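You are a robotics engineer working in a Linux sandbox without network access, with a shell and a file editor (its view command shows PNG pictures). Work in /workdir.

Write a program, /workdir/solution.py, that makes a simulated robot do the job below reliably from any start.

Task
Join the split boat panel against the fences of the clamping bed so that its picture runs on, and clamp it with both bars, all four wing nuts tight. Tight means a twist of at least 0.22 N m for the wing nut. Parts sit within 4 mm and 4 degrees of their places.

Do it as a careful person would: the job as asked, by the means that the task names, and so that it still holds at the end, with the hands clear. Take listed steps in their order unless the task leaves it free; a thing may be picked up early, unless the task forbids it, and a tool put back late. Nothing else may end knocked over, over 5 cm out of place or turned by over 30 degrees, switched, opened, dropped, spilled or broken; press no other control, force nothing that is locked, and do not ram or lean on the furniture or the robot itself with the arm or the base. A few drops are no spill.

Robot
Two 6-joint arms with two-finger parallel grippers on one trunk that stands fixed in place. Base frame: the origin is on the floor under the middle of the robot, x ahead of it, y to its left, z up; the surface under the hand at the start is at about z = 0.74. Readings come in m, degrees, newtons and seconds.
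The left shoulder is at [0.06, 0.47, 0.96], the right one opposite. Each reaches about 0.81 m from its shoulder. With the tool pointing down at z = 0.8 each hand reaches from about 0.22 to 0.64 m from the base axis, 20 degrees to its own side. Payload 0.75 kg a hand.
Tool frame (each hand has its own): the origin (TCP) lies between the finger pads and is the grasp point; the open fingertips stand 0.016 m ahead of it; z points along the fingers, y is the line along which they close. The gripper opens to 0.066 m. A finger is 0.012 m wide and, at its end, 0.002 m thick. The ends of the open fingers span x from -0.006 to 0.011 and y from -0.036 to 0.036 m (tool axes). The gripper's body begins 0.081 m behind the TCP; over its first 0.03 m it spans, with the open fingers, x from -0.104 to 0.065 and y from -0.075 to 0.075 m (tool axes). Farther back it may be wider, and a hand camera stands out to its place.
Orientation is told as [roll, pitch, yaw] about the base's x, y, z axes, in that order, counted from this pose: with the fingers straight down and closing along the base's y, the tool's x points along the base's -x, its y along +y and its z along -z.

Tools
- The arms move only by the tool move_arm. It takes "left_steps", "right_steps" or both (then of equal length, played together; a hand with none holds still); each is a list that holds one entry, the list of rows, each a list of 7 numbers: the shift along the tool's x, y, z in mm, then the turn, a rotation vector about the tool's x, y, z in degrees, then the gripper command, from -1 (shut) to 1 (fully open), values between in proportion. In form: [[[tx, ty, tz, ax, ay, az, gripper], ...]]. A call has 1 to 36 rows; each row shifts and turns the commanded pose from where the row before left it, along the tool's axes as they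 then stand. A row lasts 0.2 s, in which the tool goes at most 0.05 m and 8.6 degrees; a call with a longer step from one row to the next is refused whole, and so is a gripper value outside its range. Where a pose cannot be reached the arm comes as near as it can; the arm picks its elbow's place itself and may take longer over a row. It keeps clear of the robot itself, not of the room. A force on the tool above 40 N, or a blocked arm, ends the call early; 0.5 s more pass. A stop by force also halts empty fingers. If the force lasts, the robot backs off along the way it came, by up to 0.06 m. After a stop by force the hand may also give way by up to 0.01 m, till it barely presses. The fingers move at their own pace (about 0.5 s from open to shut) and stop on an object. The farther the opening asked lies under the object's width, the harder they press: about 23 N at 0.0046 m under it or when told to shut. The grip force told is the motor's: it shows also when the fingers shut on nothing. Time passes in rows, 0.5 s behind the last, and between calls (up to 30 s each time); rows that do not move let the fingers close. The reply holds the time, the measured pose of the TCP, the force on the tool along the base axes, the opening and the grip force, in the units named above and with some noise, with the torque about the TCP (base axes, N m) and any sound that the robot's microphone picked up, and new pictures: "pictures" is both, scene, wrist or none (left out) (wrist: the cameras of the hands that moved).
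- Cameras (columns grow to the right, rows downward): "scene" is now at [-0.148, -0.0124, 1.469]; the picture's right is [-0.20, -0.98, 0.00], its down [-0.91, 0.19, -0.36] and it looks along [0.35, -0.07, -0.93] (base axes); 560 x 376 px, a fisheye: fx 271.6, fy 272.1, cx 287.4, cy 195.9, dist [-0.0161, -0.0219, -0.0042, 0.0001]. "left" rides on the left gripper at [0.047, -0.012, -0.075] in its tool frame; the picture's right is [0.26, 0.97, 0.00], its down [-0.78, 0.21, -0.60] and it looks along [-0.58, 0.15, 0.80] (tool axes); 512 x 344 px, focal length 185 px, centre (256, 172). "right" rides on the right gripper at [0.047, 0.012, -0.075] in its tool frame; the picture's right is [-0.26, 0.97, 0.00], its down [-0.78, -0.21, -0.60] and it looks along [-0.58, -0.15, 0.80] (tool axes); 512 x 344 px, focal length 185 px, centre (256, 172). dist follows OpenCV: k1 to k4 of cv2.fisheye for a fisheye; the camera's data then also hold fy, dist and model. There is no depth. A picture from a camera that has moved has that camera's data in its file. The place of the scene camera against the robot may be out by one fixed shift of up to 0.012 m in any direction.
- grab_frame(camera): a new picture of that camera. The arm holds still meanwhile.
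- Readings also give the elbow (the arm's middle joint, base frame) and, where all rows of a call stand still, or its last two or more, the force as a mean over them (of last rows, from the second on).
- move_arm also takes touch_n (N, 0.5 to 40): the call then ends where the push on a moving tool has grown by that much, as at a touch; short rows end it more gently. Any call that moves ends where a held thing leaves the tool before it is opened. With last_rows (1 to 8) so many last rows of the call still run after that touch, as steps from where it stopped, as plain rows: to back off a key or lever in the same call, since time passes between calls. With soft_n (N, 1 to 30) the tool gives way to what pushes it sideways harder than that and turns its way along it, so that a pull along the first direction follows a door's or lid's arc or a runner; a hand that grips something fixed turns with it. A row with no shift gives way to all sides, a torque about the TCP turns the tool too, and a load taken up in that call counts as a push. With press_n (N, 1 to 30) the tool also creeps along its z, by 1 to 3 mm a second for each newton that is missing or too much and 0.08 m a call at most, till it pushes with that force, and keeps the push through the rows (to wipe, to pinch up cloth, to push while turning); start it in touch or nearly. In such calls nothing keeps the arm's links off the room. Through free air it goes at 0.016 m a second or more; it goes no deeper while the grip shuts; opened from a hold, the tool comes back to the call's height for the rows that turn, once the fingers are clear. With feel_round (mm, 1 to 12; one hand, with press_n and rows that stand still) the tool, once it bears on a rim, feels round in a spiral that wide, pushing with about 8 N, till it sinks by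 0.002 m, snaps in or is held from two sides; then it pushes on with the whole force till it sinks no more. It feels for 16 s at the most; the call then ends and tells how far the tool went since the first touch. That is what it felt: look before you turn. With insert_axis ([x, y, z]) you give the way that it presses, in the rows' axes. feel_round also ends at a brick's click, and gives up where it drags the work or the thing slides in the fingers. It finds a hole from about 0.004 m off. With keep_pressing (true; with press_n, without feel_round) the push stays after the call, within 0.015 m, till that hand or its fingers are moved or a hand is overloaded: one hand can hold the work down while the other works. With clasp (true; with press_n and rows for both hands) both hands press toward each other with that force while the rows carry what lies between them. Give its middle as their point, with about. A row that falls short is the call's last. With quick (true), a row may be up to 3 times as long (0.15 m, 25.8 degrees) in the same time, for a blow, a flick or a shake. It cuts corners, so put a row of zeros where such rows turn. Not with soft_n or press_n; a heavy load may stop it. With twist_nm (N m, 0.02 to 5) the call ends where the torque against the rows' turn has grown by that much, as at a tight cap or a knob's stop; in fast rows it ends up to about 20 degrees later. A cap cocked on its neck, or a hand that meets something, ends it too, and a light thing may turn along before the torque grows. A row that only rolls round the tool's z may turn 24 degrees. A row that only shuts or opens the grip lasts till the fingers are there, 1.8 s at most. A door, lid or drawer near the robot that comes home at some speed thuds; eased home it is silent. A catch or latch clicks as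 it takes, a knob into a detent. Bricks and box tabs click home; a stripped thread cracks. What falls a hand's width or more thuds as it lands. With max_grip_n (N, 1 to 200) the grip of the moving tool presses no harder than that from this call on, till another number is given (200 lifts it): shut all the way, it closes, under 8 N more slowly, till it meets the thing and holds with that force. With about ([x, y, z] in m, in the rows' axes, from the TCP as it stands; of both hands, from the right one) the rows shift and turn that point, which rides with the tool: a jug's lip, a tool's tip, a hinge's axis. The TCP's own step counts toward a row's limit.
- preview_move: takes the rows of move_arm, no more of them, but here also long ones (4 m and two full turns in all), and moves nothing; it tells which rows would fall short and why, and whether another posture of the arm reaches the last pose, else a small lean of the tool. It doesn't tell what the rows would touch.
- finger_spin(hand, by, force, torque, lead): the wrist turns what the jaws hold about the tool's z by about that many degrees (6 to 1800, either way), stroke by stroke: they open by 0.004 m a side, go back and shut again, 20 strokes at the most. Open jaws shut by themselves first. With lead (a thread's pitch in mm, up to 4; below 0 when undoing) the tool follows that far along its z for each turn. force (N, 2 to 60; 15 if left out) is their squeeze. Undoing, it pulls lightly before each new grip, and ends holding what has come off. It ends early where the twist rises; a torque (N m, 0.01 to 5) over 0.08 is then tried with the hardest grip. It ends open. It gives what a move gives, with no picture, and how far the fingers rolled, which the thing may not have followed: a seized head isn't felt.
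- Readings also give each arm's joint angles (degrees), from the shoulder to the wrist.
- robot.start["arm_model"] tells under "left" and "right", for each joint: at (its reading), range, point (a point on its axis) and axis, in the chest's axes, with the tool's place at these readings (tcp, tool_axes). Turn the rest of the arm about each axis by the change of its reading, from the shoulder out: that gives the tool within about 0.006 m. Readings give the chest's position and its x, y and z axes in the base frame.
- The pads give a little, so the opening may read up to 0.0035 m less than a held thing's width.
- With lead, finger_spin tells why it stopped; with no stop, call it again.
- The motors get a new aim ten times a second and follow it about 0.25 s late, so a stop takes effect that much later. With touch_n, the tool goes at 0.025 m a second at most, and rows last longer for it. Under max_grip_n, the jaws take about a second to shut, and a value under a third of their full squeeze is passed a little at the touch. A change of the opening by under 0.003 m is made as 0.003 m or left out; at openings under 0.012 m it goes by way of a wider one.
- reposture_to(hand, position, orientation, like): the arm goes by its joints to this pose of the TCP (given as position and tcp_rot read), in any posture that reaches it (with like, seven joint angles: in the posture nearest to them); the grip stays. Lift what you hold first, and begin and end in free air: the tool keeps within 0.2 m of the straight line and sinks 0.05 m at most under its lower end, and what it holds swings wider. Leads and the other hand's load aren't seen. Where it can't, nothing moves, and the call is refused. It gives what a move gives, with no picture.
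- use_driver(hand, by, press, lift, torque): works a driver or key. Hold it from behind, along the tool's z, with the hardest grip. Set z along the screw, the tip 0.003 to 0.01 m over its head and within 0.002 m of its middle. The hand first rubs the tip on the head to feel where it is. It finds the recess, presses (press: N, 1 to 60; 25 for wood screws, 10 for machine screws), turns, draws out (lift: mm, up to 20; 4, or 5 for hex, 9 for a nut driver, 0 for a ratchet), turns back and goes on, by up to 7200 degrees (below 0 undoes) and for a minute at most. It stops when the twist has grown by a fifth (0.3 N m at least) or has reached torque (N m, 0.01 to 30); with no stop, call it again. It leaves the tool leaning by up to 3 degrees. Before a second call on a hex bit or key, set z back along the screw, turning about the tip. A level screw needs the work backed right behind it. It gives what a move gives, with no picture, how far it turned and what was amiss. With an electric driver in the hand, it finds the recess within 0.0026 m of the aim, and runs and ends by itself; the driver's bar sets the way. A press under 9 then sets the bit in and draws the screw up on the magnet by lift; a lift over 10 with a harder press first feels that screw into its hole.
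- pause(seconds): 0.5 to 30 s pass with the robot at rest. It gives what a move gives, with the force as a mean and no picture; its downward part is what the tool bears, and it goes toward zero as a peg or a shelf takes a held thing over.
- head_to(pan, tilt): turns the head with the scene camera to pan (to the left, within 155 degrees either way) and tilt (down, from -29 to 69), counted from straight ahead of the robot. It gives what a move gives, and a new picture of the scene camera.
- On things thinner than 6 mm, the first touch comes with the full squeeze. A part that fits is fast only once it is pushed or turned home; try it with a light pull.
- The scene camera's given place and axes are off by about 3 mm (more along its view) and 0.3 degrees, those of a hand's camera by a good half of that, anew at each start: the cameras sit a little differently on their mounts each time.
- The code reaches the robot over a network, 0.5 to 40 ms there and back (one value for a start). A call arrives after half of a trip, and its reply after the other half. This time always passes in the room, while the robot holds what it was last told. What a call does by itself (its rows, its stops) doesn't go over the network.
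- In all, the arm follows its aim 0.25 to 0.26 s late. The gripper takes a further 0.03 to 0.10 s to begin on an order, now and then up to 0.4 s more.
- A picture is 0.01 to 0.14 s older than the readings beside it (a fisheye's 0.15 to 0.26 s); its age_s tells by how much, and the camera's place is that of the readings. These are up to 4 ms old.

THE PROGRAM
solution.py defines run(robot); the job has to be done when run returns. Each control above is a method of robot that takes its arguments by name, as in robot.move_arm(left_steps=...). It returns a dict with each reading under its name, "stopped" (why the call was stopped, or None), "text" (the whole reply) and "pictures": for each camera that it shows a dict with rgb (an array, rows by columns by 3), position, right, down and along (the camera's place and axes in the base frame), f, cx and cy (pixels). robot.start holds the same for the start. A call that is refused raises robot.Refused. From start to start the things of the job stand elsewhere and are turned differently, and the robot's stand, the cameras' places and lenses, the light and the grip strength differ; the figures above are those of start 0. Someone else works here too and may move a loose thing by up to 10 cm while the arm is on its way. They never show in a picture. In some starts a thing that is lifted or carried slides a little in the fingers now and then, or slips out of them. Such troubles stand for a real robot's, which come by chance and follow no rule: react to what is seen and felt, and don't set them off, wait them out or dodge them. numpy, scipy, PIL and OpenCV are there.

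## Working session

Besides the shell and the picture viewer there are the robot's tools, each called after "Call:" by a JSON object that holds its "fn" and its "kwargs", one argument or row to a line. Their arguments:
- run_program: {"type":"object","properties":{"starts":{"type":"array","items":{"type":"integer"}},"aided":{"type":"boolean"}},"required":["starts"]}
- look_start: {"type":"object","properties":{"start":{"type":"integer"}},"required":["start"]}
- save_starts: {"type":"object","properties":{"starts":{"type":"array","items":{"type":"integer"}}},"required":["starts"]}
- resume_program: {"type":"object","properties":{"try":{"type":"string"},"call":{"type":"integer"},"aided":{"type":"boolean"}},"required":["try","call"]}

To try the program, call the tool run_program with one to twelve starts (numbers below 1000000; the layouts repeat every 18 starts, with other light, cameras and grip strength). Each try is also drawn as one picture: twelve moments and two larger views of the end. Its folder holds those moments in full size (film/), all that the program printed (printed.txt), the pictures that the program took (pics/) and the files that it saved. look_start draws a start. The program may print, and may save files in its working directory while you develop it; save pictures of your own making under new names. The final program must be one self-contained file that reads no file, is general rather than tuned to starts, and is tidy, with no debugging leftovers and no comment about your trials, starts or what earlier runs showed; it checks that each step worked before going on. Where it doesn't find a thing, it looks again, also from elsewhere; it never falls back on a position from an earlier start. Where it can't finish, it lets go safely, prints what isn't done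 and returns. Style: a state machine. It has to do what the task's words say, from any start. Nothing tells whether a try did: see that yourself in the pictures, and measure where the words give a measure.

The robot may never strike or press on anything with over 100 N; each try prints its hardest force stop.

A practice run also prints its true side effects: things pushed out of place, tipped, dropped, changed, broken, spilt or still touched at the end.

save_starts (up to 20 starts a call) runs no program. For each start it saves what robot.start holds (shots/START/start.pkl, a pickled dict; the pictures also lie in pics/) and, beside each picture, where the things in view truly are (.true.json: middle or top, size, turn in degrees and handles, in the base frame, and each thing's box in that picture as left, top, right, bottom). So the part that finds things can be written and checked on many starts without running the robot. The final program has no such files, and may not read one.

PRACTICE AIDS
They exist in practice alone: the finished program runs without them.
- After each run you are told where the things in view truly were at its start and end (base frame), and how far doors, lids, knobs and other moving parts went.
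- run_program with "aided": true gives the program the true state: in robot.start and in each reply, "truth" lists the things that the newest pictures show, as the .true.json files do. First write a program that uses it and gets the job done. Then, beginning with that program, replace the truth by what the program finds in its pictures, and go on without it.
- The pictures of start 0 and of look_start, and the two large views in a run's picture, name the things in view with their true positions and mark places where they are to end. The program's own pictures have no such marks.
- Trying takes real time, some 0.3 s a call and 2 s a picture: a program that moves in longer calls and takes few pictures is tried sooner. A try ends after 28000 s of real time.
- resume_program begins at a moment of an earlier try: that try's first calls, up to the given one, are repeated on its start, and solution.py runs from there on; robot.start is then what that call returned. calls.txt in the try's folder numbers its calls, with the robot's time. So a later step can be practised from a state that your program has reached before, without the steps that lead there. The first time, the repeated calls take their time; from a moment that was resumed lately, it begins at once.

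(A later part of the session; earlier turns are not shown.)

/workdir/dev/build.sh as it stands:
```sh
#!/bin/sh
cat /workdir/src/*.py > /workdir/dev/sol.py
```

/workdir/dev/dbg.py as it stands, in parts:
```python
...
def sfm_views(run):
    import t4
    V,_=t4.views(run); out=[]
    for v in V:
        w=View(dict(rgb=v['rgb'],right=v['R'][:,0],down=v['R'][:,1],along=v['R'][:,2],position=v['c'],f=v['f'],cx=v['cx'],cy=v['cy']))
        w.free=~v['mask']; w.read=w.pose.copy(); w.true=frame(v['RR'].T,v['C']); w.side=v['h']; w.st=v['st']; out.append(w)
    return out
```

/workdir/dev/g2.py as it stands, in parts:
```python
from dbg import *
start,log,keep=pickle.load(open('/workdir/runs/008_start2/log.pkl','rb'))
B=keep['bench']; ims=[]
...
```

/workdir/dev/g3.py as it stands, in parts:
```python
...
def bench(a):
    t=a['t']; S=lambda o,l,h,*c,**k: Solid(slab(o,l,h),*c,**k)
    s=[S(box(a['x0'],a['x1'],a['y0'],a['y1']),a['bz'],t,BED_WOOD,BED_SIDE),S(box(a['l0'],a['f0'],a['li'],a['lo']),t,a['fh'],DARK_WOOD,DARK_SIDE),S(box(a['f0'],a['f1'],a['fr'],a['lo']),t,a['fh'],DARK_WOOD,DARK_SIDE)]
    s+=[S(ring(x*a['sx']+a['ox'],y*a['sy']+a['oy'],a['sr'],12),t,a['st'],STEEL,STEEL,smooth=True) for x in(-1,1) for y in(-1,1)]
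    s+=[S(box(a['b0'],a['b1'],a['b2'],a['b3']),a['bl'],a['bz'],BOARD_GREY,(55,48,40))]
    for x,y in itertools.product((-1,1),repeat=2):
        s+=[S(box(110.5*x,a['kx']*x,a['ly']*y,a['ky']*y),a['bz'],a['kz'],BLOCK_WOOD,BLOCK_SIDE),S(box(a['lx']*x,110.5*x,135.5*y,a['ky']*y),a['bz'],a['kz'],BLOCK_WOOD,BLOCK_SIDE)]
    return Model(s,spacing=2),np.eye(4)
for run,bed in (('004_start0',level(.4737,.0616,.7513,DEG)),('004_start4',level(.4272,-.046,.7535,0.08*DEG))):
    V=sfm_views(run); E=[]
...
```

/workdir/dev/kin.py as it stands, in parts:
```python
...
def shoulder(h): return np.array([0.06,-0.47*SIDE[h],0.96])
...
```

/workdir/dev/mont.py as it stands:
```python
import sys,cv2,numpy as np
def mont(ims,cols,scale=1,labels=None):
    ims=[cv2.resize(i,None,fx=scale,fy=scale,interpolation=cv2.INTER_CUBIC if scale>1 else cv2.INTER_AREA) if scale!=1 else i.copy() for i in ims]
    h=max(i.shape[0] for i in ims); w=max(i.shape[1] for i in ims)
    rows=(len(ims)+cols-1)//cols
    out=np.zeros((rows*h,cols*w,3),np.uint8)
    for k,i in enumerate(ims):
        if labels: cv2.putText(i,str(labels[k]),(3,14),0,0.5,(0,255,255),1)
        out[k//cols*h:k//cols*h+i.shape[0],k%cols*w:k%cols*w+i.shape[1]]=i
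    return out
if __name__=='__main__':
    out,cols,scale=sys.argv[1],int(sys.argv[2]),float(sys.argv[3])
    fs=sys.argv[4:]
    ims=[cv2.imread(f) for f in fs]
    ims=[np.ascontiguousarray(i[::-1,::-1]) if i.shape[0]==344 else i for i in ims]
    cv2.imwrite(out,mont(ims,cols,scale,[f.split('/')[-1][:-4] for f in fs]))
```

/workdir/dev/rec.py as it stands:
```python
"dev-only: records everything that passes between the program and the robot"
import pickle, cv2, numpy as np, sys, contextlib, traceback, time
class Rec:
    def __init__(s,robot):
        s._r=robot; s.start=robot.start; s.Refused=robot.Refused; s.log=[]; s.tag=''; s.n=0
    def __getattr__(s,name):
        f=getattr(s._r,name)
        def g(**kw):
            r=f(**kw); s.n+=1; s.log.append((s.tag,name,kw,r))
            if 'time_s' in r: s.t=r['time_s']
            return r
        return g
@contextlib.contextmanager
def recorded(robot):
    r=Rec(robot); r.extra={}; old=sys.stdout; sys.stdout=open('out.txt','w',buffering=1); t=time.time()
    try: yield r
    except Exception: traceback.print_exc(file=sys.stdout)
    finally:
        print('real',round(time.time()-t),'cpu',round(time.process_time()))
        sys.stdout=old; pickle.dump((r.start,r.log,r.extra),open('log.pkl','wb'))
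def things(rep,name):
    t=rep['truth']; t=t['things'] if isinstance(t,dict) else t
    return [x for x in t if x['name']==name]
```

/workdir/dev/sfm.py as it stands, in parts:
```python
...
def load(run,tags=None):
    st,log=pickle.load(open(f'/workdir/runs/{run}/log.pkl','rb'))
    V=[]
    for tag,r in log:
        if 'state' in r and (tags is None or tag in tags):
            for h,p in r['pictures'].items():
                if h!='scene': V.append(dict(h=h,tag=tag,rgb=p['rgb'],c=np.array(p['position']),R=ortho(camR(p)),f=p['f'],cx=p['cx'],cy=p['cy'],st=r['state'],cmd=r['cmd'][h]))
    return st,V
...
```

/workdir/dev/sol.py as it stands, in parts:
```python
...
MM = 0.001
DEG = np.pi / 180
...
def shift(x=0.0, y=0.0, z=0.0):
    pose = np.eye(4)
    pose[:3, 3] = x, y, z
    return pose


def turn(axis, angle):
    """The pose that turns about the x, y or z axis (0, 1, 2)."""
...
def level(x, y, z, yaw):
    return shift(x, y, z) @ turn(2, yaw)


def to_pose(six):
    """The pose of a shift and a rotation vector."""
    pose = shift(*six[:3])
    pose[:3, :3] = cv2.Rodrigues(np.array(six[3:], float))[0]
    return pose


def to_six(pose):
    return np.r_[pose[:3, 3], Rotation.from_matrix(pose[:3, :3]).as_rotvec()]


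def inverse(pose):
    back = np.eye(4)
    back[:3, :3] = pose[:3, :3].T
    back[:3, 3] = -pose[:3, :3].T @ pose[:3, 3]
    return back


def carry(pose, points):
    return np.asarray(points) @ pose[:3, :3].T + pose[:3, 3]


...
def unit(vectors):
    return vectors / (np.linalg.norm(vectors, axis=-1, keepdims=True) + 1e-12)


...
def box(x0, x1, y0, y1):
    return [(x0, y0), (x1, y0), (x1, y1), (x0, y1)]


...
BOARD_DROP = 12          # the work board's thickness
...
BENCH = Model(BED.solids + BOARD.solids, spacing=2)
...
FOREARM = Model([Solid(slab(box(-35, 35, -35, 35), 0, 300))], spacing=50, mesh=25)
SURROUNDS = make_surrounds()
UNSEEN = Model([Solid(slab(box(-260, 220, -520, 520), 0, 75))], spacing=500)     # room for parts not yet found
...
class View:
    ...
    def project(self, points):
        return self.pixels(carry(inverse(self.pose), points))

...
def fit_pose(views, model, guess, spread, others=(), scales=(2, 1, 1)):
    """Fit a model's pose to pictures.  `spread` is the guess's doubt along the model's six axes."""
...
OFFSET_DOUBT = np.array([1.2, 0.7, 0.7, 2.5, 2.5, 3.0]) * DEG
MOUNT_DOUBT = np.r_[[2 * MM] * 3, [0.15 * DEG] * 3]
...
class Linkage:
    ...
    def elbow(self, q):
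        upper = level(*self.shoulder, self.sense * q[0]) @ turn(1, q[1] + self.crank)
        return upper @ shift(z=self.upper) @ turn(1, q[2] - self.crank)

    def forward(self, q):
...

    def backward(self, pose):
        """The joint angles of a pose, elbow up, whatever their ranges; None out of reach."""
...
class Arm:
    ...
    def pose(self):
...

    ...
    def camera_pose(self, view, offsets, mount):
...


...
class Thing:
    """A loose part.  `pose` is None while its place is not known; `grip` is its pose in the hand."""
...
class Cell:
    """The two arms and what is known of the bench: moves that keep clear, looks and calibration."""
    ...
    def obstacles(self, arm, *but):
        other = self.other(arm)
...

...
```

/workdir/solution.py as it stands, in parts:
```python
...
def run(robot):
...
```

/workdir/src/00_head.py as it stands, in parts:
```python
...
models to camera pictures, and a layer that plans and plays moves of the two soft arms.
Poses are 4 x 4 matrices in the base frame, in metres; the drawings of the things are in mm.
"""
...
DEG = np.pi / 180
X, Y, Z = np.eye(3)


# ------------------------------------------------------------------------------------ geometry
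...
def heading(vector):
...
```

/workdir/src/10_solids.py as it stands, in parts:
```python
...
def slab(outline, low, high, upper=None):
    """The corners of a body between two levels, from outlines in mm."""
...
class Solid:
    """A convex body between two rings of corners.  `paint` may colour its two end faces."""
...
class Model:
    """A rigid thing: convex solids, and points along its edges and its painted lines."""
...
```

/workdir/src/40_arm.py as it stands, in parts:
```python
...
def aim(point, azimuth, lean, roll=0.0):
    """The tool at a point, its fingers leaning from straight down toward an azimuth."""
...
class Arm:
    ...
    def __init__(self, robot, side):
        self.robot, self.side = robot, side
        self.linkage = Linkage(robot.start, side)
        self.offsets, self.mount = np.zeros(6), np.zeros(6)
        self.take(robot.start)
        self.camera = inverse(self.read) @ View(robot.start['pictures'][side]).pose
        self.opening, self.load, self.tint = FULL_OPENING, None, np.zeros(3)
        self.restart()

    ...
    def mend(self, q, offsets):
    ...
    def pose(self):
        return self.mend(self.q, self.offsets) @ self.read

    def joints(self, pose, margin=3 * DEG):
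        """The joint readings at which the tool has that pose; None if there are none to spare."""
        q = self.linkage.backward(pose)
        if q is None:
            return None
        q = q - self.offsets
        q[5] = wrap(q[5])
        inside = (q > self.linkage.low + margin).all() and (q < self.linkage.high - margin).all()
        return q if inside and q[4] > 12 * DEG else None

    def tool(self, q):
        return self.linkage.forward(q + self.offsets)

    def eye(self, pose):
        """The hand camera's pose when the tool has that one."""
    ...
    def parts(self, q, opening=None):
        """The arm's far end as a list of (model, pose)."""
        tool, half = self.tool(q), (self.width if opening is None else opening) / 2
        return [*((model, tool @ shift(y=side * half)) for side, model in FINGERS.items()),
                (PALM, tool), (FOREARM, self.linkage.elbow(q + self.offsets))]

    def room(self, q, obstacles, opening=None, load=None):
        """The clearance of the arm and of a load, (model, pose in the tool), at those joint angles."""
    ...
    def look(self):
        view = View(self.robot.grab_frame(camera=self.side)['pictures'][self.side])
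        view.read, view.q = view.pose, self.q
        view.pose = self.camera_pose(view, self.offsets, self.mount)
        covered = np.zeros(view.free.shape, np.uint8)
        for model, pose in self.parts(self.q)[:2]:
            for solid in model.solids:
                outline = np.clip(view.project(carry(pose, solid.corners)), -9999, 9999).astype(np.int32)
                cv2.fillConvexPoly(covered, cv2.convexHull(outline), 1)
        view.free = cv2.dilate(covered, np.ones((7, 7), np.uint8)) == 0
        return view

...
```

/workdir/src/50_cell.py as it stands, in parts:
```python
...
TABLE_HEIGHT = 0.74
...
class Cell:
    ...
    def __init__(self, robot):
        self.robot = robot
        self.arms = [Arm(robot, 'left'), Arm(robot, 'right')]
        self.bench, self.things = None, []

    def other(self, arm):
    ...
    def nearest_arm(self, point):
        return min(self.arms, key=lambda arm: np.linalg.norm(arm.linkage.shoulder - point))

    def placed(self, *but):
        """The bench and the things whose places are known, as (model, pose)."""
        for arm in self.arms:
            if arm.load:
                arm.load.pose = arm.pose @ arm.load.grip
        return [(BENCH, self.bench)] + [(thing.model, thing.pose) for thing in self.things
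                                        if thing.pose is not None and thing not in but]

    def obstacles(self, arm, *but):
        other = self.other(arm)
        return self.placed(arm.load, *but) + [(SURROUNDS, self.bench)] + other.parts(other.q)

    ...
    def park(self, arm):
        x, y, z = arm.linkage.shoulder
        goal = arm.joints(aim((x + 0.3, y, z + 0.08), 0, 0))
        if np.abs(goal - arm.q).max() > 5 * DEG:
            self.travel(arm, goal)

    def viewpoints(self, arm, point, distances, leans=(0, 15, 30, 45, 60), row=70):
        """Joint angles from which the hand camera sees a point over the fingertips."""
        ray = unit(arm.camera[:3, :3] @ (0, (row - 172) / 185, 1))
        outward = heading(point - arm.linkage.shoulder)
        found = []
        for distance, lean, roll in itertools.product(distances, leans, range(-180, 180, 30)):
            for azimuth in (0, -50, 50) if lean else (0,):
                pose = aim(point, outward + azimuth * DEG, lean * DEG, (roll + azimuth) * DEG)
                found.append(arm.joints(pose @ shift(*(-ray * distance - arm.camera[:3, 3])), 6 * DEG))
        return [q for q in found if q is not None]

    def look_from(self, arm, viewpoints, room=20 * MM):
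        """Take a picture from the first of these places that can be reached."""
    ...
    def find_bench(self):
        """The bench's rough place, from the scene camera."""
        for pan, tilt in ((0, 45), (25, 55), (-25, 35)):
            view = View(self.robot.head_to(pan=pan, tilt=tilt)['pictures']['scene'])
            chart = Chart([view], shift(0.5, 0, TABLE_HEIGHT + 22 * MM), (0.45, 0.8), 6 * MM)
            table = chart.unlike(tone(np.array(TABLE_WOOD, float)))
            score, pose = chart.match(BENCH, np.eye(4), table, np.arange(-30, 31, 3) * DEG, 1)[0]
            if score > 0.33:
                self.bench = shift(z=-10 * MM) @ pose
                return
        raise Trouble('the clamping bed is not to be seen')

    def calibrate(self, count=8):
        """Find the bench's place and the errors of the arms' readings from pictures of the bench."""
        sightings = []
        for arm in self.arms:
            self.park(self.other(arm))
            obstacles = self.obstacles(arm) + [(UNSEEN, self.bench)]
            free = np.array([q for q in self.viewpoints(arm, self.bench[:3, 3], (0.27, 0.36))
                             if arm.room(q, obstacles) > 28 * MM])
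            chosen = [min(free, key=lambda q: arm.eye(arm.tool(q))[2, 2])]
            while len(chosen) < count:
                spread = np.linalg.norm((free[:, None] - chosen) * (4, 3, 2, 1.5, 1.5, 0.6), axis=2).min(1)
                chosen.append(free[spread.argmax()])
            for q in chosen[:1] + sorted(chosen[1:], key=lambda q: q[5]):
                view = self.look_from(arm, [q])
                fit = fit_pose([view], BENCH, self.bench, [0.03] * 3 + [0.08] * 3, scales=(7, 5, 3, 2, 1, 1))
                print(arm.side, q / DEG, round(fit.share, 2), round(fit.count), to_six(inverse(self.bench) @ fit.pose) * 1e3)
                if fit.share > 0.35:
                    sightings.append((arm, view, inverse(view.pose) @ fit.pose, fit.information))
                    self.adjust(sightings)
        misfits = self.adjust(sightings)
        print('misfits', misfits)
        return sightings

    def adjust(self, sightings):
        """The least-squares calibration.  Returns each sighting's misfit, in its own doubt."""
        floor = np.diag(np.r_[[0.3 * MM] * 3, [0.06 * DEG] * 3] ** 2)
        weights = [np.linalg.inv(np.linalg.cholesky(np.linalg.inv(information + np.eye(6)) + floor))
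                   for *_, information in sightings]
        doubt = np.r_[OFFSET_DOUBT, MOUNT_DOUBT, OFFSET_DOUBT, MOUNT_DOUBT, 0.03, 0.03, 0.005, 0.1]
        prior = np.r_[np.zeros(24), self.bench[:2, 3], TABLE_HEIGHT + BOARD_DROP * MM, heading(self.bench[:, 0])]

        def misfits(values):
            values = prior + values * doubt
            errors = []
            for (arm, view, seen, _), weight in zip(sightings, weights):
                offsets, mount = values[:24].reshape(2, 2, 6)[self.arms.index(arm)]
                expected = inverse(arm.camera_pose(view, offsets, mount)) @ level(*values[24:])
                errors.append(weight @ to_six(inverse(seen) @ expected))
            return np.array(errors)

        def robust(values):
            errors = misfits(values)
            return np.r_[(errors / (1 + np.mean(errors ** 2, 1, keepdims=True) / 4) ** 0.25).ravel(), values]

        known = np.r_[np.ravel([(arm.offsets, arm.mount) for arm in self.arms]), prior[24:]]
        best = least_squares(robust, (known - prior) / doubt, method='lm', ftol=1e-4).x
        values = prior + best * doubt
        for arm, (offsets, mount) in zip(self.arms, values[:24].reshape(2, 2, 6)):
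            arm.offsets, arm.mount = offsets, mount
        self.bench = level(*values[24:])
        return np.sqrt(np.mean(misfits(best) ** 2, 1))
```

```bash
cd /workdir; cat > dev/g4.py <<'E'
from dbg import *
class Rb: pass
def load(run):
    start,log,keep=pickle.load(open(f'/workdir/runs/{run}/log.pkl','rb')); r=Rb(); r.start=start; c=Cell(r); S=[]
    for side,v,seen in keep['cal']:
        a=c.arms[side=='right']
        if unit(v.pose[:3,3]-keep['bench'][:3,3])[2]<.6: continue
        f=fit_pose([v],BENCH,keep['bench'],[.01]*3+[.05]*3,scales=(2,1,1)); S.append((a,v,inverse(v.pose)@f.pose,f.information))
    return c,S,keep['bench']
def load4(run,bed):
    V=sfm_views(run); st=pickle.load(open(f'/workdir/shots/{run[9:]}/start.pkl','rb')); r=Rb(); r.start=st; c=Cell(r); S=[]
    for v in V:
        a=c.arms[v.side=='right']; v.q=a.linkage.backward(v.read@inverse(a.camera)); v.pose=v.true
        f=fit_pose([v],BENCH,bed,[.01]*3+[.05]*3,scales=(2,1,1)); S.append((a,v,inverse(v.pose)@f.pose,f.information))
    return c,S,bed
def torques(a,q):
    k=a.linkage; e=k.elbow(q); w=(e@shift(z=k.fore))[:3,3]; T=k.forward(q); g=carry(T,[-.01,0,-.11]); sh=k.shoulder; el=e[:3,3]
    ax=e[:3,1]; M=[((sh+el)/2,.8),((el+w)/2,.75),(g,.9)]
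    t=lambda o,ax,ms:sum(np.cross(p-o,-Z*9.8*m)@ax for p,m in ms)
    a5=(e@turn(2,k.sense*q[3]))[:3,1]
    return np.array([0,t(sh,ax,M),t(el,ax,M[1:]),t(w,e[:3,2]*k.sense,M[2:]),t(w,a5,M[2:]),0])
def solve(c,S,B,tilt,sag):
    floor=np.diag(np.r_[[0.15*MM]*3,[0.03*DEG]*3]**2); W=[np.linalg.inv(np.linalg.cholesky(np.linalg.inv(i)+floor)) for *_,i in S]
    d=np.r_[OFFSET_DOUBT,MOUNT_DOUBT,OFFSET_DOUBT,MOUNT_DOUBT,.03,.03,.005,[tilt]*2,.1,[sag*DEG]*6]; TQ=[torques(a,v.q) for a,v,_,_ in S]
    def mis(x):
        x=x*d; E=[]
        for (a,v,seen,_),w,tq in zip(S,W,TQ):
            o,m=x[:24].reshape(2,2,6)[c.arms.index(a)]; E.append(w@to_six(inverse(seen)@inverse(a.camera_pose(v,o+tq*x[30:],m))@B@to_pose(x[24:30])))
        return np.array(E)
    def f(x): e=mis(x); return np.r_[(e/(1+np.mean(e**2,1,keepdims=True)/4)**.25).ravel(),x]
    r=least_squares(f,np.zeros(36),method='lm',ftol=1e-4); x=r.x*d
    print(' tilt,sag',tilt,sag,'cost %.1f'%(2*r.cost),'n',6*len(S),'L',x[:6]/DEG,x[6:9]/MM,'R',x[12:18]/DEG,x[18:21]/MM,'bed',x[24:30]*1e3,'sag',x[31:35]/DEG)
for c,S,B in (load('008_start2'),load4('004_start0',level(.4737,.0616,.7513,DEG)),load4('004_start4',level(.4272,-.046,.7535,0.08*DEG))):
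    for t,s in ((1e-6,1e-6),(.02,1e-6),(1e-6,1),(.02,1)): solve(c,S,B,t,s)
E
cd dev; python3 g4.py | tr -s ' '
```

```text
 tilt,sag 1e-06 1e-06 cost 42.5 n 72 L [ 0.31 -0.36 0.35 0.23 -0.6 0.57] [-1.87 2.36 -0.85] R [ 0.35 -0.07 0.28 -1.26 0.08 0.72] [-0.81 1.97 0.04] bed [-0.34 0.24 -0.44 0. -0. 0.47] sag [-0. -0. 0. 0.]
 tilt,sag 0.02 1e-06 cost 31.7 n 72 L [ 0.2 -0.46 0.21 0.17 -0.5 0.53] [-1.17 2.35 -1.44] R [ 0.32 -0.34 0.33 -1.33 0.04 0.52] [-1.12 1.61 0.46] bed [ 0.96 0.83 1.9 1.61 -6.63 2.37] sag [-0. -0. 0. -0.]
 tilt,sag 1e-06 1 cost 36.0 n 72 L [ 0.36 -0.41 -0.07 0.2 -0.64 0.61] [-1.87 1.85 0.31] R [ 0.36 -0.2 -0.06 -1.27 0.05 0.77] [-0.76 1.19 1.17] bed [-0.57 0.11 -1.72 0. -0. 0.03] sag [-0. 0.14 0.28 0. ]
 tilt,sag 0.02 1 cost 25.8 n 72 L [ 0.23 -0.42 -0.35 0.14 -0.57 0.56] [-1.24 1.79 -0.45] R [ 0.29 -0.29 -0.23 -1.34 0.02 0.5 ] [-1.1 1.12 1.07] bed [ 1.22 0.54 0.77 1.1 -6.82 2.24] sag [-0.01 0.17 0.17 -0.07]
 tilt,sag 1e-06 1e-06 cost 345.9 n 420 L [-2.02 0.08 0.2 2.09 2.14 3.99] [1.18 1.17 3.62] R [ 0.79 0.09 -0.07 0.4 -2.65 0.67] [-0.04 1.75 2.45] bed [-0.09 0.72 -0.29 0. -0. -0.77] sag [ 0. 0. -0. -0.]
 tilt,sag 0.02 1e-06 cost 324.0 n 420 L [-2.05 0.01 0.19 2.05 2.15 3.99] [1.2 0.98 3.66] R [ 0.77 0.01 -0.07 0.38 -2.66 0.59] [-0.07 1.54 2.68] bed [ 0.46 0.88 0.34 0.29 -2.56 -0.1 ] sag [ 0. 0. -0. 0.]
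 tilt,sag 1e-06 1 cost 335.9 n 420 L [-1.97 -0.16 0.24 2.08 2.15 4.04] [1.14 1.22 3.55] R [ 0.83 -0.16 -0.02 0.4 -2.62 0.7 ] [-0.04 1.83 2.38] bed [-0.74 0.63 0.23 0. -0. -0.57] sag [ 0.01 0.02 0.04 -0.13]
 tilt,sag 0.02 1 cost 316.9 n 420 L [-2. -0.18 0.26 2.05 2.17 4.04] [1.17 1.16 3.4 ] R [ 0.81 -0.19 0.01 0.38 -2.62 0.63] [-0.06 1.76 2.39] bed [-0.18 0.77 0.99 0.33 -2.44 -0.04] sag [ 0.01 0. -0.01 -0.14]
 tilt,sag 1e-06 1e-06 cost 455.9 n 366 L [-0.98 -0.49 0.34 2.75 -1.05 -0.23] [ 0.45 -2.03 -0.17] R [-0.32 0.15 -0.38 0.27 -0.12 1.66] [ 0.12 0.79 -1.58] bed [-0.3 -0.64 -0.98 0. -0. 0.69] sag [ 0. 0. -0. -0.]
 tilt,sag 0.02 1e-06 cost 338.7 n 366 L [-1.03 -0.57 0.29 2.65 -0.97 -0.35] [ 0.33 -2.17 -0.44] R [-0.34 -0.13 -0.29 0.24 -0.22 1.67] [ 0.21 0.42 -0.78] bed [ 0.61 -0.06 0.36 2.77 -6.14 -0.16] sag [ 0. -0. 0. 0.]
 tilt,sag 1e-06 1 cost 425.9 n 366 L [-0.9 -0.91 0.5 2.75 -1.03 -0.15] [ 0.46 -2.16 0.03] R [-0.26 -0.27 -0.19 0.29 -0.12 1.7 ] [ 0.15 0.76 -1.47] bed [-1.33 -0.76 -0.29 0. -0. 0.83] sag [ 0.02 0.01 0.13 -0.15]
 tilt,sag 0.02 1 cost 329.4 n 366 L [-0.97 -0.82 0.54 2.65 -0.95 -0.3 ] [ 0.35 -2.18 -0.4 ] R [-0.31 -0.36 -0.03 0.24 -0.2 1.7 ] [ 0.23 0.48 -0.88] bed [-0.01 -0.2 0.83 2.5 -5.85 -0.07] sag [ 0.02 -0.04 0.05 -0.05]
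```

```bash
cd /workdir; python3 - <<'E'
def sub(p,*pairs):
    s=open(p).read()
    for a,b in pairs:
        assert a in s,(p,a); s=s.replace(a,b)
    open(p,'w').write(s)
open('/workdir/dev/ed.py','w').write('''def sub(p,*pairs):
    p='/workdir/src/'+p; s=open(p).read()
    for a,b in pairs:
        assert s.count(a)==1,(p,s.count(a),a); s=s.replace(a,b)
    open(p,'w').write(s)
def cut(p,a,b,new):
    p='/workdir/src/'+p; s=open(p).read(); i=s.index(a); j=s.index(b,i) if b else len(s)
    open(p,'w').write(s[:i]+new+s[j:])
''')
sub('/workdir/src/00_head.py',("Poses are 4 x 4 matrices in the base frame","Poses are 4 x 4 matrices in the bed's frame"))
sub('/workdir/src/40_arm.py',
("self.offsets, self.mount = np.zeros(6), np.zeros(6)","self.base, self.offsets, self.mount = np.eye(4), np.zeros(6), np.zeros(6)"),
("        return self.mend(self.q, self.offsets) @ self.read\n","        return self.base @ self.mend(self.q, self.offsets) @ self.read\n\n    @property\n    def shoulder(self):\n        return carry(self.base, self.linkage.shoulder)\n"),
("        q = self.linkage.backward(pose)\n","        q = self.linkage.backward(inverse(self.base) @ pose)\n"),
("        return self.linkage.forward(q + self.offsets)\n","        return self.base @ self.linkage.forward(q + self.offsets)\n"),
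("(FOREARM, self.linkage.elbow","(FOREARM, self.base @ self.linkage.elbow"),
("view.pose = self.camera_pose(","view.pose = self.base @ self.camera_pose("),
)
sub('/workdir/src/50_cell.py',
("        self.bench, self.things = None, []\n","        self.things = []\n        self.set_base(shift(-0.6, 0, -TABLE_HEIGHT - BOARD_DROP * MM))\n\n    def set_base(self, pose):\n        for arm in self.arms:\n            arm.base = pose\n"),
("arm.linkage.shoulder - point","arm.shoulder - point"),("point - arm.linkage.shoulder","point - arm.shoulder"),
("        return [(BENCH, self.bench)] + [(thing.model, thing.pose) for thing in self.things\n                                        if thing.pose is not None and thing not in but]",
 "        return [(BENCH, ORIGIN)] + [(thing.model, thing.pose) for thing in self.things\n                                    if thing.pose is not None and thing not in but]"),
("(SURROUNDS, self.bench)","(SURROUNDS, ORIGIN)"),("(UNSEEN, self.bench)","(UNSEEN, ORIGIN)"),
("        x, y, z = arm.linkage.shoulder\n        goal = arm.joints(aim((x + 0.3, y, z + 0.08), 0, 0))","        goal = arm.joints(arm.base @ aim(arm.linkage.shoulder + (0.3, 0, 0.08), 0, 0))"),
("self.bench = shift(z=-10 * MM) @ pose","self.set_base(shift(z=10 * MM) @ inverse(pose))"),
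("""self.viewpoints(arm, self.bench[:3, 3], (0.27, 0.36))
                             if arm.room(q, obstacles) > 28 * MM])""","""self.viewpoints(arm, np.zeros(3), (0.25, 0.33))
                             if unit(arm.eye(arm.tool(q))[:3, 3])[2] > 0.68 and arm.room(q, obstacles) > 28 * MM])"""),
("BENCH, self.bench, [0.03]","BENCH, ORIGIN, [0.03]"),("inverse(self.bench) @ fit.pose","fit.pose"),("count=8","count=9"),
("np.r_[[0.3 * MM] * 3, [0.06 * DEG] * 3]","np.r_[[0.2 * MM] * 3, [0.04 * DEG] * 3]"),
("0.03, 0.03, 0.005, 0.1]","0.03, 0.03, 0.005, 0.008, 0.008, 0.1]"),
("        prior = np.r_[np.zeros(24), self.bench[:2, 3], TABLE_HEIGHT + BOARD_DROP * MM, heading(self.bench[:, 0])]\n",
 "        known = np.r_[np.ravel([(arm.offsets, arm.mount) for arm in self.arms]), to_six(inverse(self.arms[0].base))]\n        prior = np.r_[np.zeros(24), known[24:26], TABLE_HEIGHT + BOARD_DROP * MM, 0, 0, known[29]]\n"),
("@ level(*values[24:])\n                errors","@ to_pose(values[24:])\n                errors"),
("        known = np.r_[np.ravel([(arm.offsets, arm.mount) for arm in self.arms]), prior[24:]]\n",""),
("self.bench = level(*values[24:])","self.set_base(inverse(to_pose(values[24:])))"),
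)
sub('/workdir/src/00_head.py',("X, Y, Z = np.eye(3)\n","X, Y, Z = np.eye(3)\nORIGIN = np.eye(4)\n"))
E
sh dev/build.sh
cat > solution.py <<'E'
import sys; sys.path.insert(0,'/workdir/dev')
from dbg import *
from rec import *
def run(robot):
  with recorded(robot) as robot:
    c=Cell(robot); keep=robot.extra; L,R=c.arms
    for a in c.arms: c.park(a)
    c.find_bench(); s=c.calibrate()
    for a in c.arms: print(a.side,a.offsets/DEG,a.mount/MM)
    print(to_six(inverse(R.base))*1e3,time.process_time())
    keep['cal']=[(a.side,v,seen) for a,v,seen,_ in s]; keep['base']=R.base; keep['arms']=[(a.offsets,a.mount) for a in c.arms]
    for a,v,_,_ in s: v.pose=a.base@a.camera_pose(v,a.offsets,a.mount)
    keep['survey']=[]
    for a,sy in ((R,-1),(L,1)):
        c.park(c.other(a))
        for x,y in ((-170,180),(-100,360),(80,360),(0,230)):
            p=np.array([x,y*sy,0])*MM
            def cost(q):
                e=a.eye(a.tool(q)); return unit(p-e[:3,3])[2]*3+np.abs(q-a.q).max()*.15
            keep['survey'].append(c.look_from(a,sorted(c.viewpoints(a,p,(.3,)),key=cost)))
    for v in keep['survey']+[v for _,v,_ in keep['cal']]: v.blurred={}
    print(robot.t,time.process_time())
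E
```

```text
(no output)
```

Call:
{"fn": "run_program", "kwargs": {
  "starts": [2,6,8,14,15,9]
}}

```text
start 2: the program ran to its end; ended at 117 s after 59 calls; force stops 0; side effects: none; picture: runs/009_start2/film.png
truly, at the start (base frame, m): sun piece middle [0.573, -0.347, 0.762], turned -172.0 degrees; red sail piece middle [0.478, 0.266, 0.762], turned -90.0 degrees; white sail piece middle [0.478, -0.15, 0.762], turned -90.0 degrees; sprig piece middle [0.478, 0.352, 0.762], turned -90.0 degrees; clamping bar middle [0.301, 0.331, 0.762], turned 98.0 degrees; clamping bar middle [0.318, -0.105, 0.762], turned -90.0 degrees; wing nut middle [0.473, -0.318, 0.761], turned 123.0 degrees; wing nut middle [0.397, 0.462, 0.752], turned 1.0 degrees; wing nut middle [0.413, -0.31, 0.764], turned -90.0 degrees; clamping bed middle [0.473, 0.055, 0.786], turned -90.0 degrees; clamp work board middle [0.443, 0.055, 0.749], turned -90.0 degrees; blue work t-shirt middle [0.482, 0.603, 0.784], its own corners (two of the hem, then the upper outer ends) [[0.576, 0.611, 0.744], [0.471, 0.584, 0.742], [0.562, 0.731, 0.752], [0.551, 0.543, 0.741]], the middle of its top edge [0.372, 0.634, 0.744], 12% lying open; clamp leaflet middle [0.737, 0.006, 0.873], turned -90.0 degrees
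truly, at the end (base frame, m): sun piece middle [0.573, -0.347, 0.762], turned -172.0 degrees; red sail piece middle [0.478, 0.266, 0.762], turned -90.0 degrees; white sail piece middle [0.478, -0.15, 0.762], turned -90.0 degrees; sprig piece middle [0.478, 0.352, 0.762], turned -90.0 degrees; clamping bar middle [0.301, 0.331, 0.762], turned 98.0 degrees; clamping bar middle [0.318, -0.105, 0.762], turned -90.0 degrees; wing nut middle [0.482, 0.44, 0.761], turned -90.0 degrees; wing nut middle [0.473, -0.318, 0.761], turned 123.0 degrees; wing nut middle [0.397, 0.462, 0.752], turned 1.0 degrees; wing nut middle [0.413, -0.31, 0.764], turned -90.0 degrees; clamping bed middle [0.473, 0.055, 0.786], turned -90.0 degrees; clamp work board middle [0.443, 0.055, 0.749], turned -90.0 degrees; blue work t-shirt middle [0.482, 0.603, 0.784], its own corners (two of the hem, then the upper outer ends) [[0.576, 0.611, 0.744], [0.471, 0.584, 0.742], [0.562, 0.731, 0.752], [0.551, 0.543, 0.741]], the middle of its top edge [0.372, 0.634, 0.744], 12% lying open; clamp leaflet middle [0.737, 0.006, 0.873], turned -90.0 degrees

start 6: the program ran to its end; ended at 119 s after 59 calls; force stops 0; side effects: none; picture: runs/009_start6/film.png
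truly, at the start (base frame, m): sun piece middle [0.528, -0.334, 0.762], turned -90.0 degrees; red sail piece middle [0.497, 0.172, 0.762], turned -99.0 degrees; white sail piece middle [0.528, -0.25, 0.762], turned -90.0 degrees; sprig piece middle [0.528, 0.252, 0.762], turned -90.0 degrees; clamping bar middle [0.333, 0.159, 0.76], turned 104.0 degrees; clamping bar middle [0.368, -0.205, 0.762], turned -90.0 degrees; wing nut middle [0.571, 0.379, 0.748], turned 111.0 degrees; wing nut middle [0.531, -0.44, 0.761], turned -123.0 degrees; wing nut middle [0.468, 0.364, 0.75], turned -12.0 degrees; wing nut middle [0.43, -0.452, 0.75], turned -157.0 degrees; clamp work board middle [0.493, -0.045, 0.749], turned -90.0 degrees; clamping bed middle [0.523, -0.045, 0.786], turned -90.0 degrees
truly, at the end (base frame, m): sun piece middle [0.528, -0.334, 0.762], turned -90.0 degrees; red sail piece middle [0.497, 0.172, 0.762], turned -99.0 degrees; white sail piece middle [0.528, -0.25, 0.762], turned -90.0 degrees; sprig piece middle [0.528, 0.252, 0.762], turned -90.0 degrees; clamping bar middle [0.333, 0.159, 0.76], turned 104.0 degrees; clamping bar middle [0.368, -0.205, 0.762], turned -90.0 degrees; wing nut middle [0.571, 0.379, 0.748], turned 111.0 degrees; wing nut middle [0.531, -0.44, 0.761], turned -123.0 degrees; wing nut middle [0.468, 0.364, 0.75], turned -12.0 degrees; wing nut middle [0.43, -0.452, 0.75], turned -157.0 degrees; clamping bed middle [0.523, -0.045, 0.786], turned -90.0 degrees; clamp work board middle [0.493, -0.045, 0.749], turned -90.0 degrees; clamp leaflet middle [0.783, 0.002, 0.873], turned -96.0 degrees; blue work t-shirt middle [0.532, 0.502, 0.784], its own corners (two of the hem, then the upper outer ends) [[0.626, 0.51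, 0.744], [0.522, 0.483, 0.742], [0.613, 0.631, 0.752], [0.601, 0.443, 0.741]], the middle of its top edge [0.422, 0.534, 0.744], 12% lying open

start 8: the program ran to its end; ended at 122 s after 59 calls; force stops 0; side effects: none; picture: runs/009_start8/film.png
truly, at the start (base frame, m): sun piece middle [0.632, -0.458, 0.758], turned 97.0 degrees; red sail piece middle [0.528, 0.166, 0.762], turned -90.0 degrees; white sail piece middle [0.528, -0.25, 0.762], turned -90.0 degrees; sprig piece middle [0.528, 0.252, 0.762], turned -90.0 degrees; clamping bar middle [0.354, 0.09, 0.762], turned -80.0 degrees; clamping bar middle [0.346, -0.248, 0.762], turned 95.0 degrees; wing nut middle [0.604, 0.317, 0.761], turned 150.0 degrees; wing nut middle [0.406, -0.361, 0.761], turned 30.0 degrees; clamp work board middle [0.493, -0.045, 0.749], turned -90.0 degrees; clamping bed middle [0.523, -0.045, 0.786], turned -90.0 degrees
truly, at the end (base frame, m): sun piece middle [0.632, -0.458, 0.758], turned 97.0 degrees; red sail piece middle [0.528, 0.166, 0.762], turned -90.0 degrees; white sail piece middle [0.528, -0.25, 0.762], turned -90.0 degrees; sprig piece middle [0.528, 0.252, 0.762], turned -90.0 degrees; clamping bar middle [0.354, 0.09, 0.762], turned -80.0 degrees; clamping bar middle [0.346, -0.248, 0.762], turned 95.0 degrees; wing nut middle [0.604, 0.317, 0.761], turned 150.0 degrees; wing nut middle [0.593, -0.386, 0.761], turned -178.0 degrees; wing nut middle [0.505, 0.323, 0.761], turned 167.0 degrees; wing nut middle [0.406, -0.361, 0.761], turned 30.0 degrees; clamping bed middle [0.523, -0.045, 0.786], turned -90.0 degrees; clamp work board middle [0.493, -0.045, 0.749], turned -90.0 degrees; blue work t-shirt middle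 [0.532, 0.502, 0.784], its own corners (two of the hem, then the upper outer ends) [[0.626, 0.51, 0.744], [0.522, 0.483, 0.742], [0.613, 0.631, 0.752], [0.601, 0.443, 0.741]], the middle of its top edge [0.422, 0.534, 0.744], 12% lying open; clamp leaflet middle [0.801, -0.066, 0.873], turned -90.0 degrees

start 14: the program ran to its end; ended at 121 s after 59 calls; force stops 0; side effects: none; picture: runs/009_start14/film.png
truly, at the start (base frame, m): sun piece middle [0.528, -0.333, 0.762], turned -90.0 degrees; red sail piece middle [0.537, 0.146, 0.762], turned -91.0 degrees; white sail piece middle [0.528, -0.25, 0.762], turned -90.0 degrees; sprig piece middle [0.535, 0.222, 0.762], turned 93.0 degrees; clamping bar middle [0.314, 0.175, 0.753], turned 90.0 degrees; clamping bar middle [0.339, -0.253, 0.761], turned 76.0 degrees; wing nut middle [0.531, 0.338, 0.761], turned 101.0 degrees; wing nut middle [0.514, -0.437, 0.761], turned 21.0 degrees; wing nut middle [0.415, 0.347, 0.761], turned -48.0 degrees; wing nut middle [0.463, -0.41, 0.764], turned -90.0 degrees; clamp work board middle [0.493, -0.045, 0.749], turned -90.0 degrees; clamping bed middle [0.523, -0.045, 0.786], turned -90.0 degrees; blue work t-shirt middle [0.532, 0.502, 0.784], its own corners (two of the hem, then the upper outer ends) [[0.626, 0.51, 0.744], [0.522, 0.483, 0.742], [0.613, 0.631, 0.752], [0.601, 0.443, 0.741]], the middle of its top edge [0.422, 0.534, 0.744], 12% lying open; clamp leaflet middle [0.799, -0.091, 0.873], turned -82.0 degrees
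truly, at the end (base frame, m): sun piece middle [0.528, -0.333, 0.762], turned -90.0 degrees; red sail piece middle [0.537, 0.146, 0.762], turned -91.0 degrees; white sail piece middle [0.528, -0.25, 0.762], turned -90.0 degrees; sprig piece middle [0.535, 0.222, 0.762], turned 93.0 degrees; clamping bar middle [0.314, 0.175, 0.753], turned 90.0 degrees; clamping bar middle [0.339, -0.253, 0.761], turned 76.0 degrees; wing nut middle [0.531, 0.338, 0.761], turned 101.0 degrees; wing nut middle [0.514, -0.437, 0.761], turned 21.0 degrees; wing nut middle [0.415, 0.347, 0.761], turned -48.0 degrees; wing nut middle [0.463, -0.41, 0.764], turned -90.0 degrees; clamping bed middle [0.523, -0.045, 0.786], turned -90.0 degrees; clamp work board middle [0.493, -0.045, 0.749], turned -90.0 degrees; blue work t-shirt middle [0.532, 0.502, 0.784], its own corners (two of the hem, then the upper outer ends) [[0.626, 0.51, 0.744], [0.522, 0.483, 0.742], [0.613, 0.631, 0.752], [0.601, 0.443, 0.741]], the middle of its top edge [0.422, 0.534, 0.744], 12% lying open; clamp leaflet middle [0.799, -0.091, 0.873], turned -82.0 degrees

start 15: the program ran to its end; ended at 124 s after 59 calls; force stops 0; side effects: none; picture: runs/009_start15/film.png
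truly, at the start (base frame, m): sun piece middle [0.585, -0.505, 0.762], turned 4.0 degrees; red sail piece middle [0.478, 0.066, 0.762], turned -90.0 degrees; white sail piece middle [0.421, -0.395, 0.762], turned 23.0 degrees; sprig piece middle [0.576, 0.172, 0.762], turned -108.0 degrees; clamping bar middle [0.319, 0.087, 0.762], turned 91.0 degrees; clamping bar middle [0.318, -0.305, 0.762], turned -90.0 degrees; wing nut middle [0.532, -0.367, 0.761], turned 41.0 degrees; wing nut middle [0.401, 0.218, 0.761], turned -31.0 degrees; wing nut middle [0.412, -0.535, 0.761], turned -179.0 degrees; clamping bed middle [0.473, -0.145, 0.786], turned -90.0 degrees; clamp work board middle [0.443, -0.145, 0.749], turned -90.0 degrees; clamp leaflet middle [0.742, -0.125, 0.873], turned -82.0 degrees
truly, at the end (base frame, m): sun piece middle [0.585, -0.505, 0.762], turned 4.0 degrees; red sail piece middle [0.478, 0.066, 0.762], turned -90.0 degrees; white sail piece middle [0.421, -0.395, 0.762], turned 23.0 degrees; sprig piece middle [0.576, 0.172, 0.762], turned -108.0 degrees; clamping bar middle [0.319, 0.087, 0.762], turned 91.0 degrees; clamping bar middle [0.318, -0.305, 0.762], turned -90.0 degrees; wing nut middle [0.475, 0.27, 0.75], turned -169.0 degrees; wing nut middle [0.532, -0.367, 0.761], turned 41.0 degrees; wing nut middle [0.401, 0.218, 0.761], turned -31.0 degrees; wing nut middle [0.412, -0.535, 0.761], turned -179.0 degrees; blue work t-shirt middle [0.482, 0.402, 0.784], its own corners (two of the hem, then the upper outer ends) [[0.576, 0.41, 0.744], [0.472, 0.383, 0.742], [0.563, 0.531, 0.752], [0.551, 0.343, 0.741]], the middle of its top edge [0.372, 0.434, 0.744], 12% lying open; clamping bed middle [0.473, -0.145, 0.786], turned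 -90.0 degrees; clamp work board middle [0.443, -0.145, 0.749], turned -90.0 degrees; clamp leaflet middle [0.742, -0.125, 0.873], turned -82.0 degrees

start 9: the program ran to its end; ended at 115 s after 59 calls; force stops 0; side effects: none; picture: runs/009_start9/film.png
truly, at the start (base frame, m): sun piece middle [0.628, -0.384, 0.762], turned -90.0 degrees; red sail piece middle [0.628, 0.116, 0.762], turned -90.0 degrees; white sail piece middle [0.628, -0.3, 0.762], turned -90.0 degrees; sprig piece middle [0.688, 0.23, 0.762], turned -84.0 degrees; clamping bar middle [0.458, 0.042, 0.762], turned 78.0 degrees; clamping bar middle [0.468, -0.255, 0.762], turned -90.0 degrees; wing nut middle [0.619, -0.452, 0.761], turned 36.0 degrees; clamp work board middle [0.593, -0.095, 0.749], turned -90.0 degrees; clamping bed middle [0.623, -0.095, 0.786], turned -90.0 degrees; folded work t-shirt middle [0.613, 0.796, 0.769], turned -89.0 degrees; folded work t-shirt middle [0.63, 0.801, 0.749], turned -91.0 degrees
truly, at the end (base frame, m): sun piece middle [0.628, -0.384, 0.762], turned -90.0 degrees; red sail piece middle [0.628, 0.116, 0.762], turned -90.0 degrees; white sail piece middle [0.628, -0.3, 0.762], turned -90.0 degrees; sprig piece middle [0.688, 0.23, 0.762], turned -84.0 degrees; clamping bar middle [0.458, 0.042, 0.762], turned 78.0 degrees; clamping bar middle [0.468, -0.255, 0.762], turned -90.0 degrees; wing nut middle [0.718, 0.334, 0.749], turned 180.0 degrees; wing nut middle [0.619, -0.452, 0.761], turned 36.0 degrees; wing nut middle [0.548, 0.32, 0.75], turned -122.0 degrees; wing nut middle [0.488, -0.459, 0.761], turned -105.0 degrees; clamping bed middle [0.623, -0.095, 0.786], turned -90.0 degrees; blue work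 t-shirt middle [0.632, 0.452, 0.784], its own corners (two of the hem, then the upper outer ends) [[0.726, 0.46, 0.744], [0.622, 0.433, 0.742], [0.713, 0.581, 0.752], [0.701, 0.393, 0.741]], the middle of its top edge [0.522, 0.484, 0.744], 12% lying open; clamp work board middle [0.593, -0.095, 0.749], turned -90.0 degrees; clamp leaflet middle [0.865, -0.15, 0.873], turned -92.0 degrees
```

```bash
cd /workdir; for d in runs/009*; do echo $d; tail -n 6 $d/out.txt | tr -s ' '; done; ls runs
```

```text
runs/009_start14
misfits [0.36 0.97 1.82 0.64 0.66 1.27 0.84 0.53 0.6 0.49 1.52 0.52 0.65 0.75 1. 0.57 0.64 0.72]
left [-0.19 -0.49 0.44 0.57 0.54 -0.91] [-0.82 2.03 3.85 -0.63 -2.84 -1.99]
right [ 1.03 0.09 -0.51 -2.78 1.62 0.52] [ 0.67 3.03 -0.35 0.23 -2.21 -1.66]
[519.88 -46.26 754.95 -0.31 -5.83 -2.29] 14.576970212
121.1 15.628537672
real 200 cpu 16
runs/009_start15
misfits [0.68 2.08 0.95 1.18 1.15 0.76 0.69 1.39 2. 1.01 1.12 1.86 0.87 0.82 1.26 0.8 1.16 0.77]
left [ 2.27 0.52 -0.72 -4.61 -1.2 0.96] [-0.89 1.4 -2.14 0.71 3.32 2.55]
right [-1.38 0.2 -0.15 2.22 1.79 2.13] [-0.98 1.87 2.36 1.66 1.6 1.39]
[ 469.69 -147.48 750.24 4.68 0.41 -7.33] 17.06524283
124.0 18.134584751
real 201 cpu 18
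runs/009_start2
misfits [0.73 0.49 1.31 0.92 0.69 0.76 0.35 0.4 0.31 0.52 0.48 0.39 0.37 0.43 0.14 0.75 0.63 0.45]
left [ 0.25 -0.49 0.21 0.15 -0.51 0.52] [-0.74 2.72 -1.72 -1.84 0.47 0.39]
right [ 0.34 -0.46 0.42 -1.39 0.05 0.59] [-0.81 1.65 0.22 1.36 -0.54 -0.28]
[472.52 53.33 754.64 1.32 -8.62 -0.55] 12.985453304
117.5 14.064517106
real 193 cpu 14
runs/009_start6
misfits [1.43 1.66 1.2 0.69 1.16 2.27 0.53 0.6 1.02 1.59 1.62 0.98 1.01 0.63 1.23 0.72 1.12 0.82]
left [-1.42 -0.42 0.37 3.07 -0.66 3.21] [ 0.35 -0. -0.17 -0.48 -0.64 -0.68]
right [-1.62 -0.31 -0.17 4.08 -0.4 -7.31] [ 0.29 -0.61 -0.54 -2.29 -0.72 -0.98]
[528.61 -45.11 753.32 -1.73 -3.02 -1.02] 14.666506421
119.5 15.744914105
real 194 cpu 16
runs/009_start8
misfits [0.55 1.82 0.96 0.78 0.65 0.86 0.42 0.98 0.96 0.6 0.68 0.43 1.16 0.51 0.75 0.49 0.44 0.81]
left [-0.42 -0.69 0.19 1.06 0.13 -0.24] [-0.91 0.34 -1.45 0.6 -1.62 -1.1 ]
right [ 0.73 -0.16 -0.6 -1.75 0.62 -1.62] [-0.2 1.36 3.54 3.44 2.32 1.66]
[523.18 -44.22 757.42 4.34 -10.04 3. ] 14.507129201
122.0 15.644570253
real 195 cpu 16
runs/009_start9
misfits [0.62 0.53 1.91 1.66 1.54 0.51 0.52 0.7 0.45 0.6 0.65 0.76 0.51 0.21 0.45 0.6 0.6 0.87]
left [ 0.91 0.13 0.24 -2.4 0.76 2.79] [ 0.88 0.11 2.12 0.84 -1.23 -1.15]
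right [-0.26 -0.09 0.45 0.17 1. 2.44] [ 0.1 -1.59 -0.74 0.48 -0.8 -0.48]
[617.64 -97.36 750.34 -1.84 0.55 -4.73] 13.120101266
115.4 14.099309618
real 186 cpu 14
002_start1
003_start0
004_start0
004_start4
005_start0
006_start0
007_start0
008_start2
009_start14
009_start15
009_start2
009_start6
009_start8
009_start9
```

```bash
cd /workdir; cat >> dev/rec.py <<'E'
def precal(c,run):
    "dev shortcut: reuse the calibration of an earlier run of the same start"
    k=pickle.load(open('/workdir/runs/%s/log.pkl'%run,'rb'))[2]; c.set_base(k['base'])
    for a,(o,m) in zip(c.arms,k['arms']): a.offsets,a.mount=o,m
E
cat > solution.py <<'E'
import sys; sys.path.insert(0,'/workdir/dev')
from dbg import *
from rec import *
def run(robot):
  with recorded(robot) as robot:
    c=Cell(robot); keep=robot.extra; L,R=c.arms; precal(c,'009_start2')
    c.things=[Thing('x',Model([Solid(slab(box(-200,200,-450,-150),0,22))],spacing=100),ORIGIN)]
    c.park(L); keep['v']=[]
    p=np.array([-32,-369,10])*MM
    V=[q for q in c.viewpoints(R,p,(.125,.15),row=95) if R.room(q,c.obstacles(R))>12*MM]
    D=np.array([R.eye(R.tool(q))[:3,3]-p for q in V]); ch=[np.argmax(unit(D)[:,2])]
    while len(ch)<9: ch.append(np.argmax(np.linalg.norm(unit(D)[:,None]-unit(D)[ch],axis=2).min(1)-np.linalg.norm(D,axis=1)*6))
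    for i in sorted(ch,key=lambda i:V[i][5]):
        try: v=c.look_from(R,[V[i]],10*MM); v.blurred={}; keep['v'].append(v); print(D[i]/MM)
        except Trouble as e: print(e)
E
```

```text
(no output)
```

Call:
{"fn": "run_program", "kwargs": {
  "starts": [2]
}}

```text
start 2: the program ran to its end; ended at 33 s after 19 calls; force stops 0; side effects: none; picture: runs/010_start2/film.png
truly, at the start (base frame, m): sun piece middle [0.573, -0.347, 0.762], turned -172.0 degrees; red sail piece middle [0.478, 0.266, 0.762], turned -90.0 degrees; white sail piece middle [0.478, -0.15, 0.762], turned -90.0 degrees; sprig piece middle [0.478, 0.352, 0.762], turned -90.0 degrees; clamping bar middle [0.301, 0.331, 0.762], turned 98.0 degrees; clamping bar middle [0.318, -0.105, 0.762], turned -90.0 degrees; wing nut middle [0.473, -0.318, 0.761], turned 123.0 degrees; wing nut middle [0.397, 0.462, 0.752], turned 1.0 degrees; wing nut middle [0.413, -0.31, 0.764], turned -90.0 degrees; clamping bed middle [0.473, 0.055, 0.786], turned -90.0 degrees; clamp work board middle [0.443, 0.055, 0.749], turned -90.0 degrees; blue work t-shirt middle [0.482, 0.603, 0.784], its own corners (two of the hem, then the upper outer ends) [[0.576, 0.611, 0.744], [0.471, 0.584, 0.742], [0.562, 0.731, 0.752], [0.551, 0.543, 0.741]], the middle of its top edge [0.372, 0.634, 0.744], 12% lying open; clamp leaflet middle [0.737, 0.006, 0.873], turned -90.0 degrees
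truly, at the end (base frame, m): sun piece middle [0.573, -0.347, 0.762], turned -172.0 degrees; red sail piece middle [0.478, 0.266, 0.762], turned -90.0 degrees; white sail piece middle [0.478, -0.15, 0.762], turned -90.0 degrees; sprig piece middle [0.478, 0.352, 0.762], turned -90.0 degrees; clamping bar middle [0.301, 0.331, 0.762], turned 98.0 degrees; clamping bar middle [0.318, -0.105, 0.762], turned -90.0 degrees; wing nut middle [0.473, -0.318, 0.761], turned 123.0 degrees; wing nut middle [0.397, 0.462, 0.752], turned 1.0 degrees; wing nut middle [0.413, -0.31, 0.764], turned -90.0 degrees; blue work t-shirt middle [0.482, 0.603, 0.784], its own corners (two of the hem, then the upper outer ends) [[0.576, 0.611, 0.744], [0.471, 0.584, 0.742], [0.562, 0.731, 0.752], [0.551, 0.543, 0.741]], the middle of its top edge [0.372, 0.634, 0.744], 12% lying open; clamp work board middle [0.443, 0.055, 0.749], turned -90.0 degrees; clamping bed middle [0.473, 0.055, 0.786], turned -90.0 degrees; clamp leaflet middle [0.737, 0.006, 0.873], turned -90.0 degrees
```

```bash
cd /workdir; cat runs/010_start2/out.txt; cat > dev/n1.py <<'E'
from dbg import *
keep=pickle.load(open('/workdir/runs/010_start2/log.pkl','rb'))[2]
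def crop(v,p,r=.03,n=300):
    "upright virtual close-up"
    z=unit(p-v.pose[:3,3]); x=unit(np.cross(z,Z)); y=np.cross(z,x); g=np.linspace(-r,r,n)
    P=p+g[None,:,None]*x+g[:,None,None]*y; px=(v.project(P)-.5).astype(np.float32)
    im=cv2.remap(v.rgb[...,::-1],px[...,0],px[...,1],cv2.INTER_CUBIC)
    def proj(Q):
        d=Q-v.pose[:3,3]; Q=v.pose[:3,3]+d*(np.linalg.norm(p-v.pose[:3,3])/(d@z))[...,None]-p
        return (np.stack([Q@x,Q@y],-1)/r+1)/2*(n-1)
    return im,proj
if __name__=='__main__':
    ims=[crop(v,np.array(p)*MM)[0] for p in ([-60,-365,12],[0,-373,9]) for v in keep['v']]
    cv2.imwrite('/workdir/v/a.png',mont(ims,6))
E
cd dev; python3 n1.py
```

```text
[ -45.96 -136.65   42.96]
[-27.72 -81.43  91.3 ]
[ -4.76 -57.74 111.26]
[-50.74 -29.84 110.77]
[-54.08  24.52 110.5 ]
[ -4.64  28.5  122.08]
[  0.6   -4.59 150.37]
[-115.14   56.07   78.94]
[-69.1   49.17  92.43]
real 49 cpu 3
```

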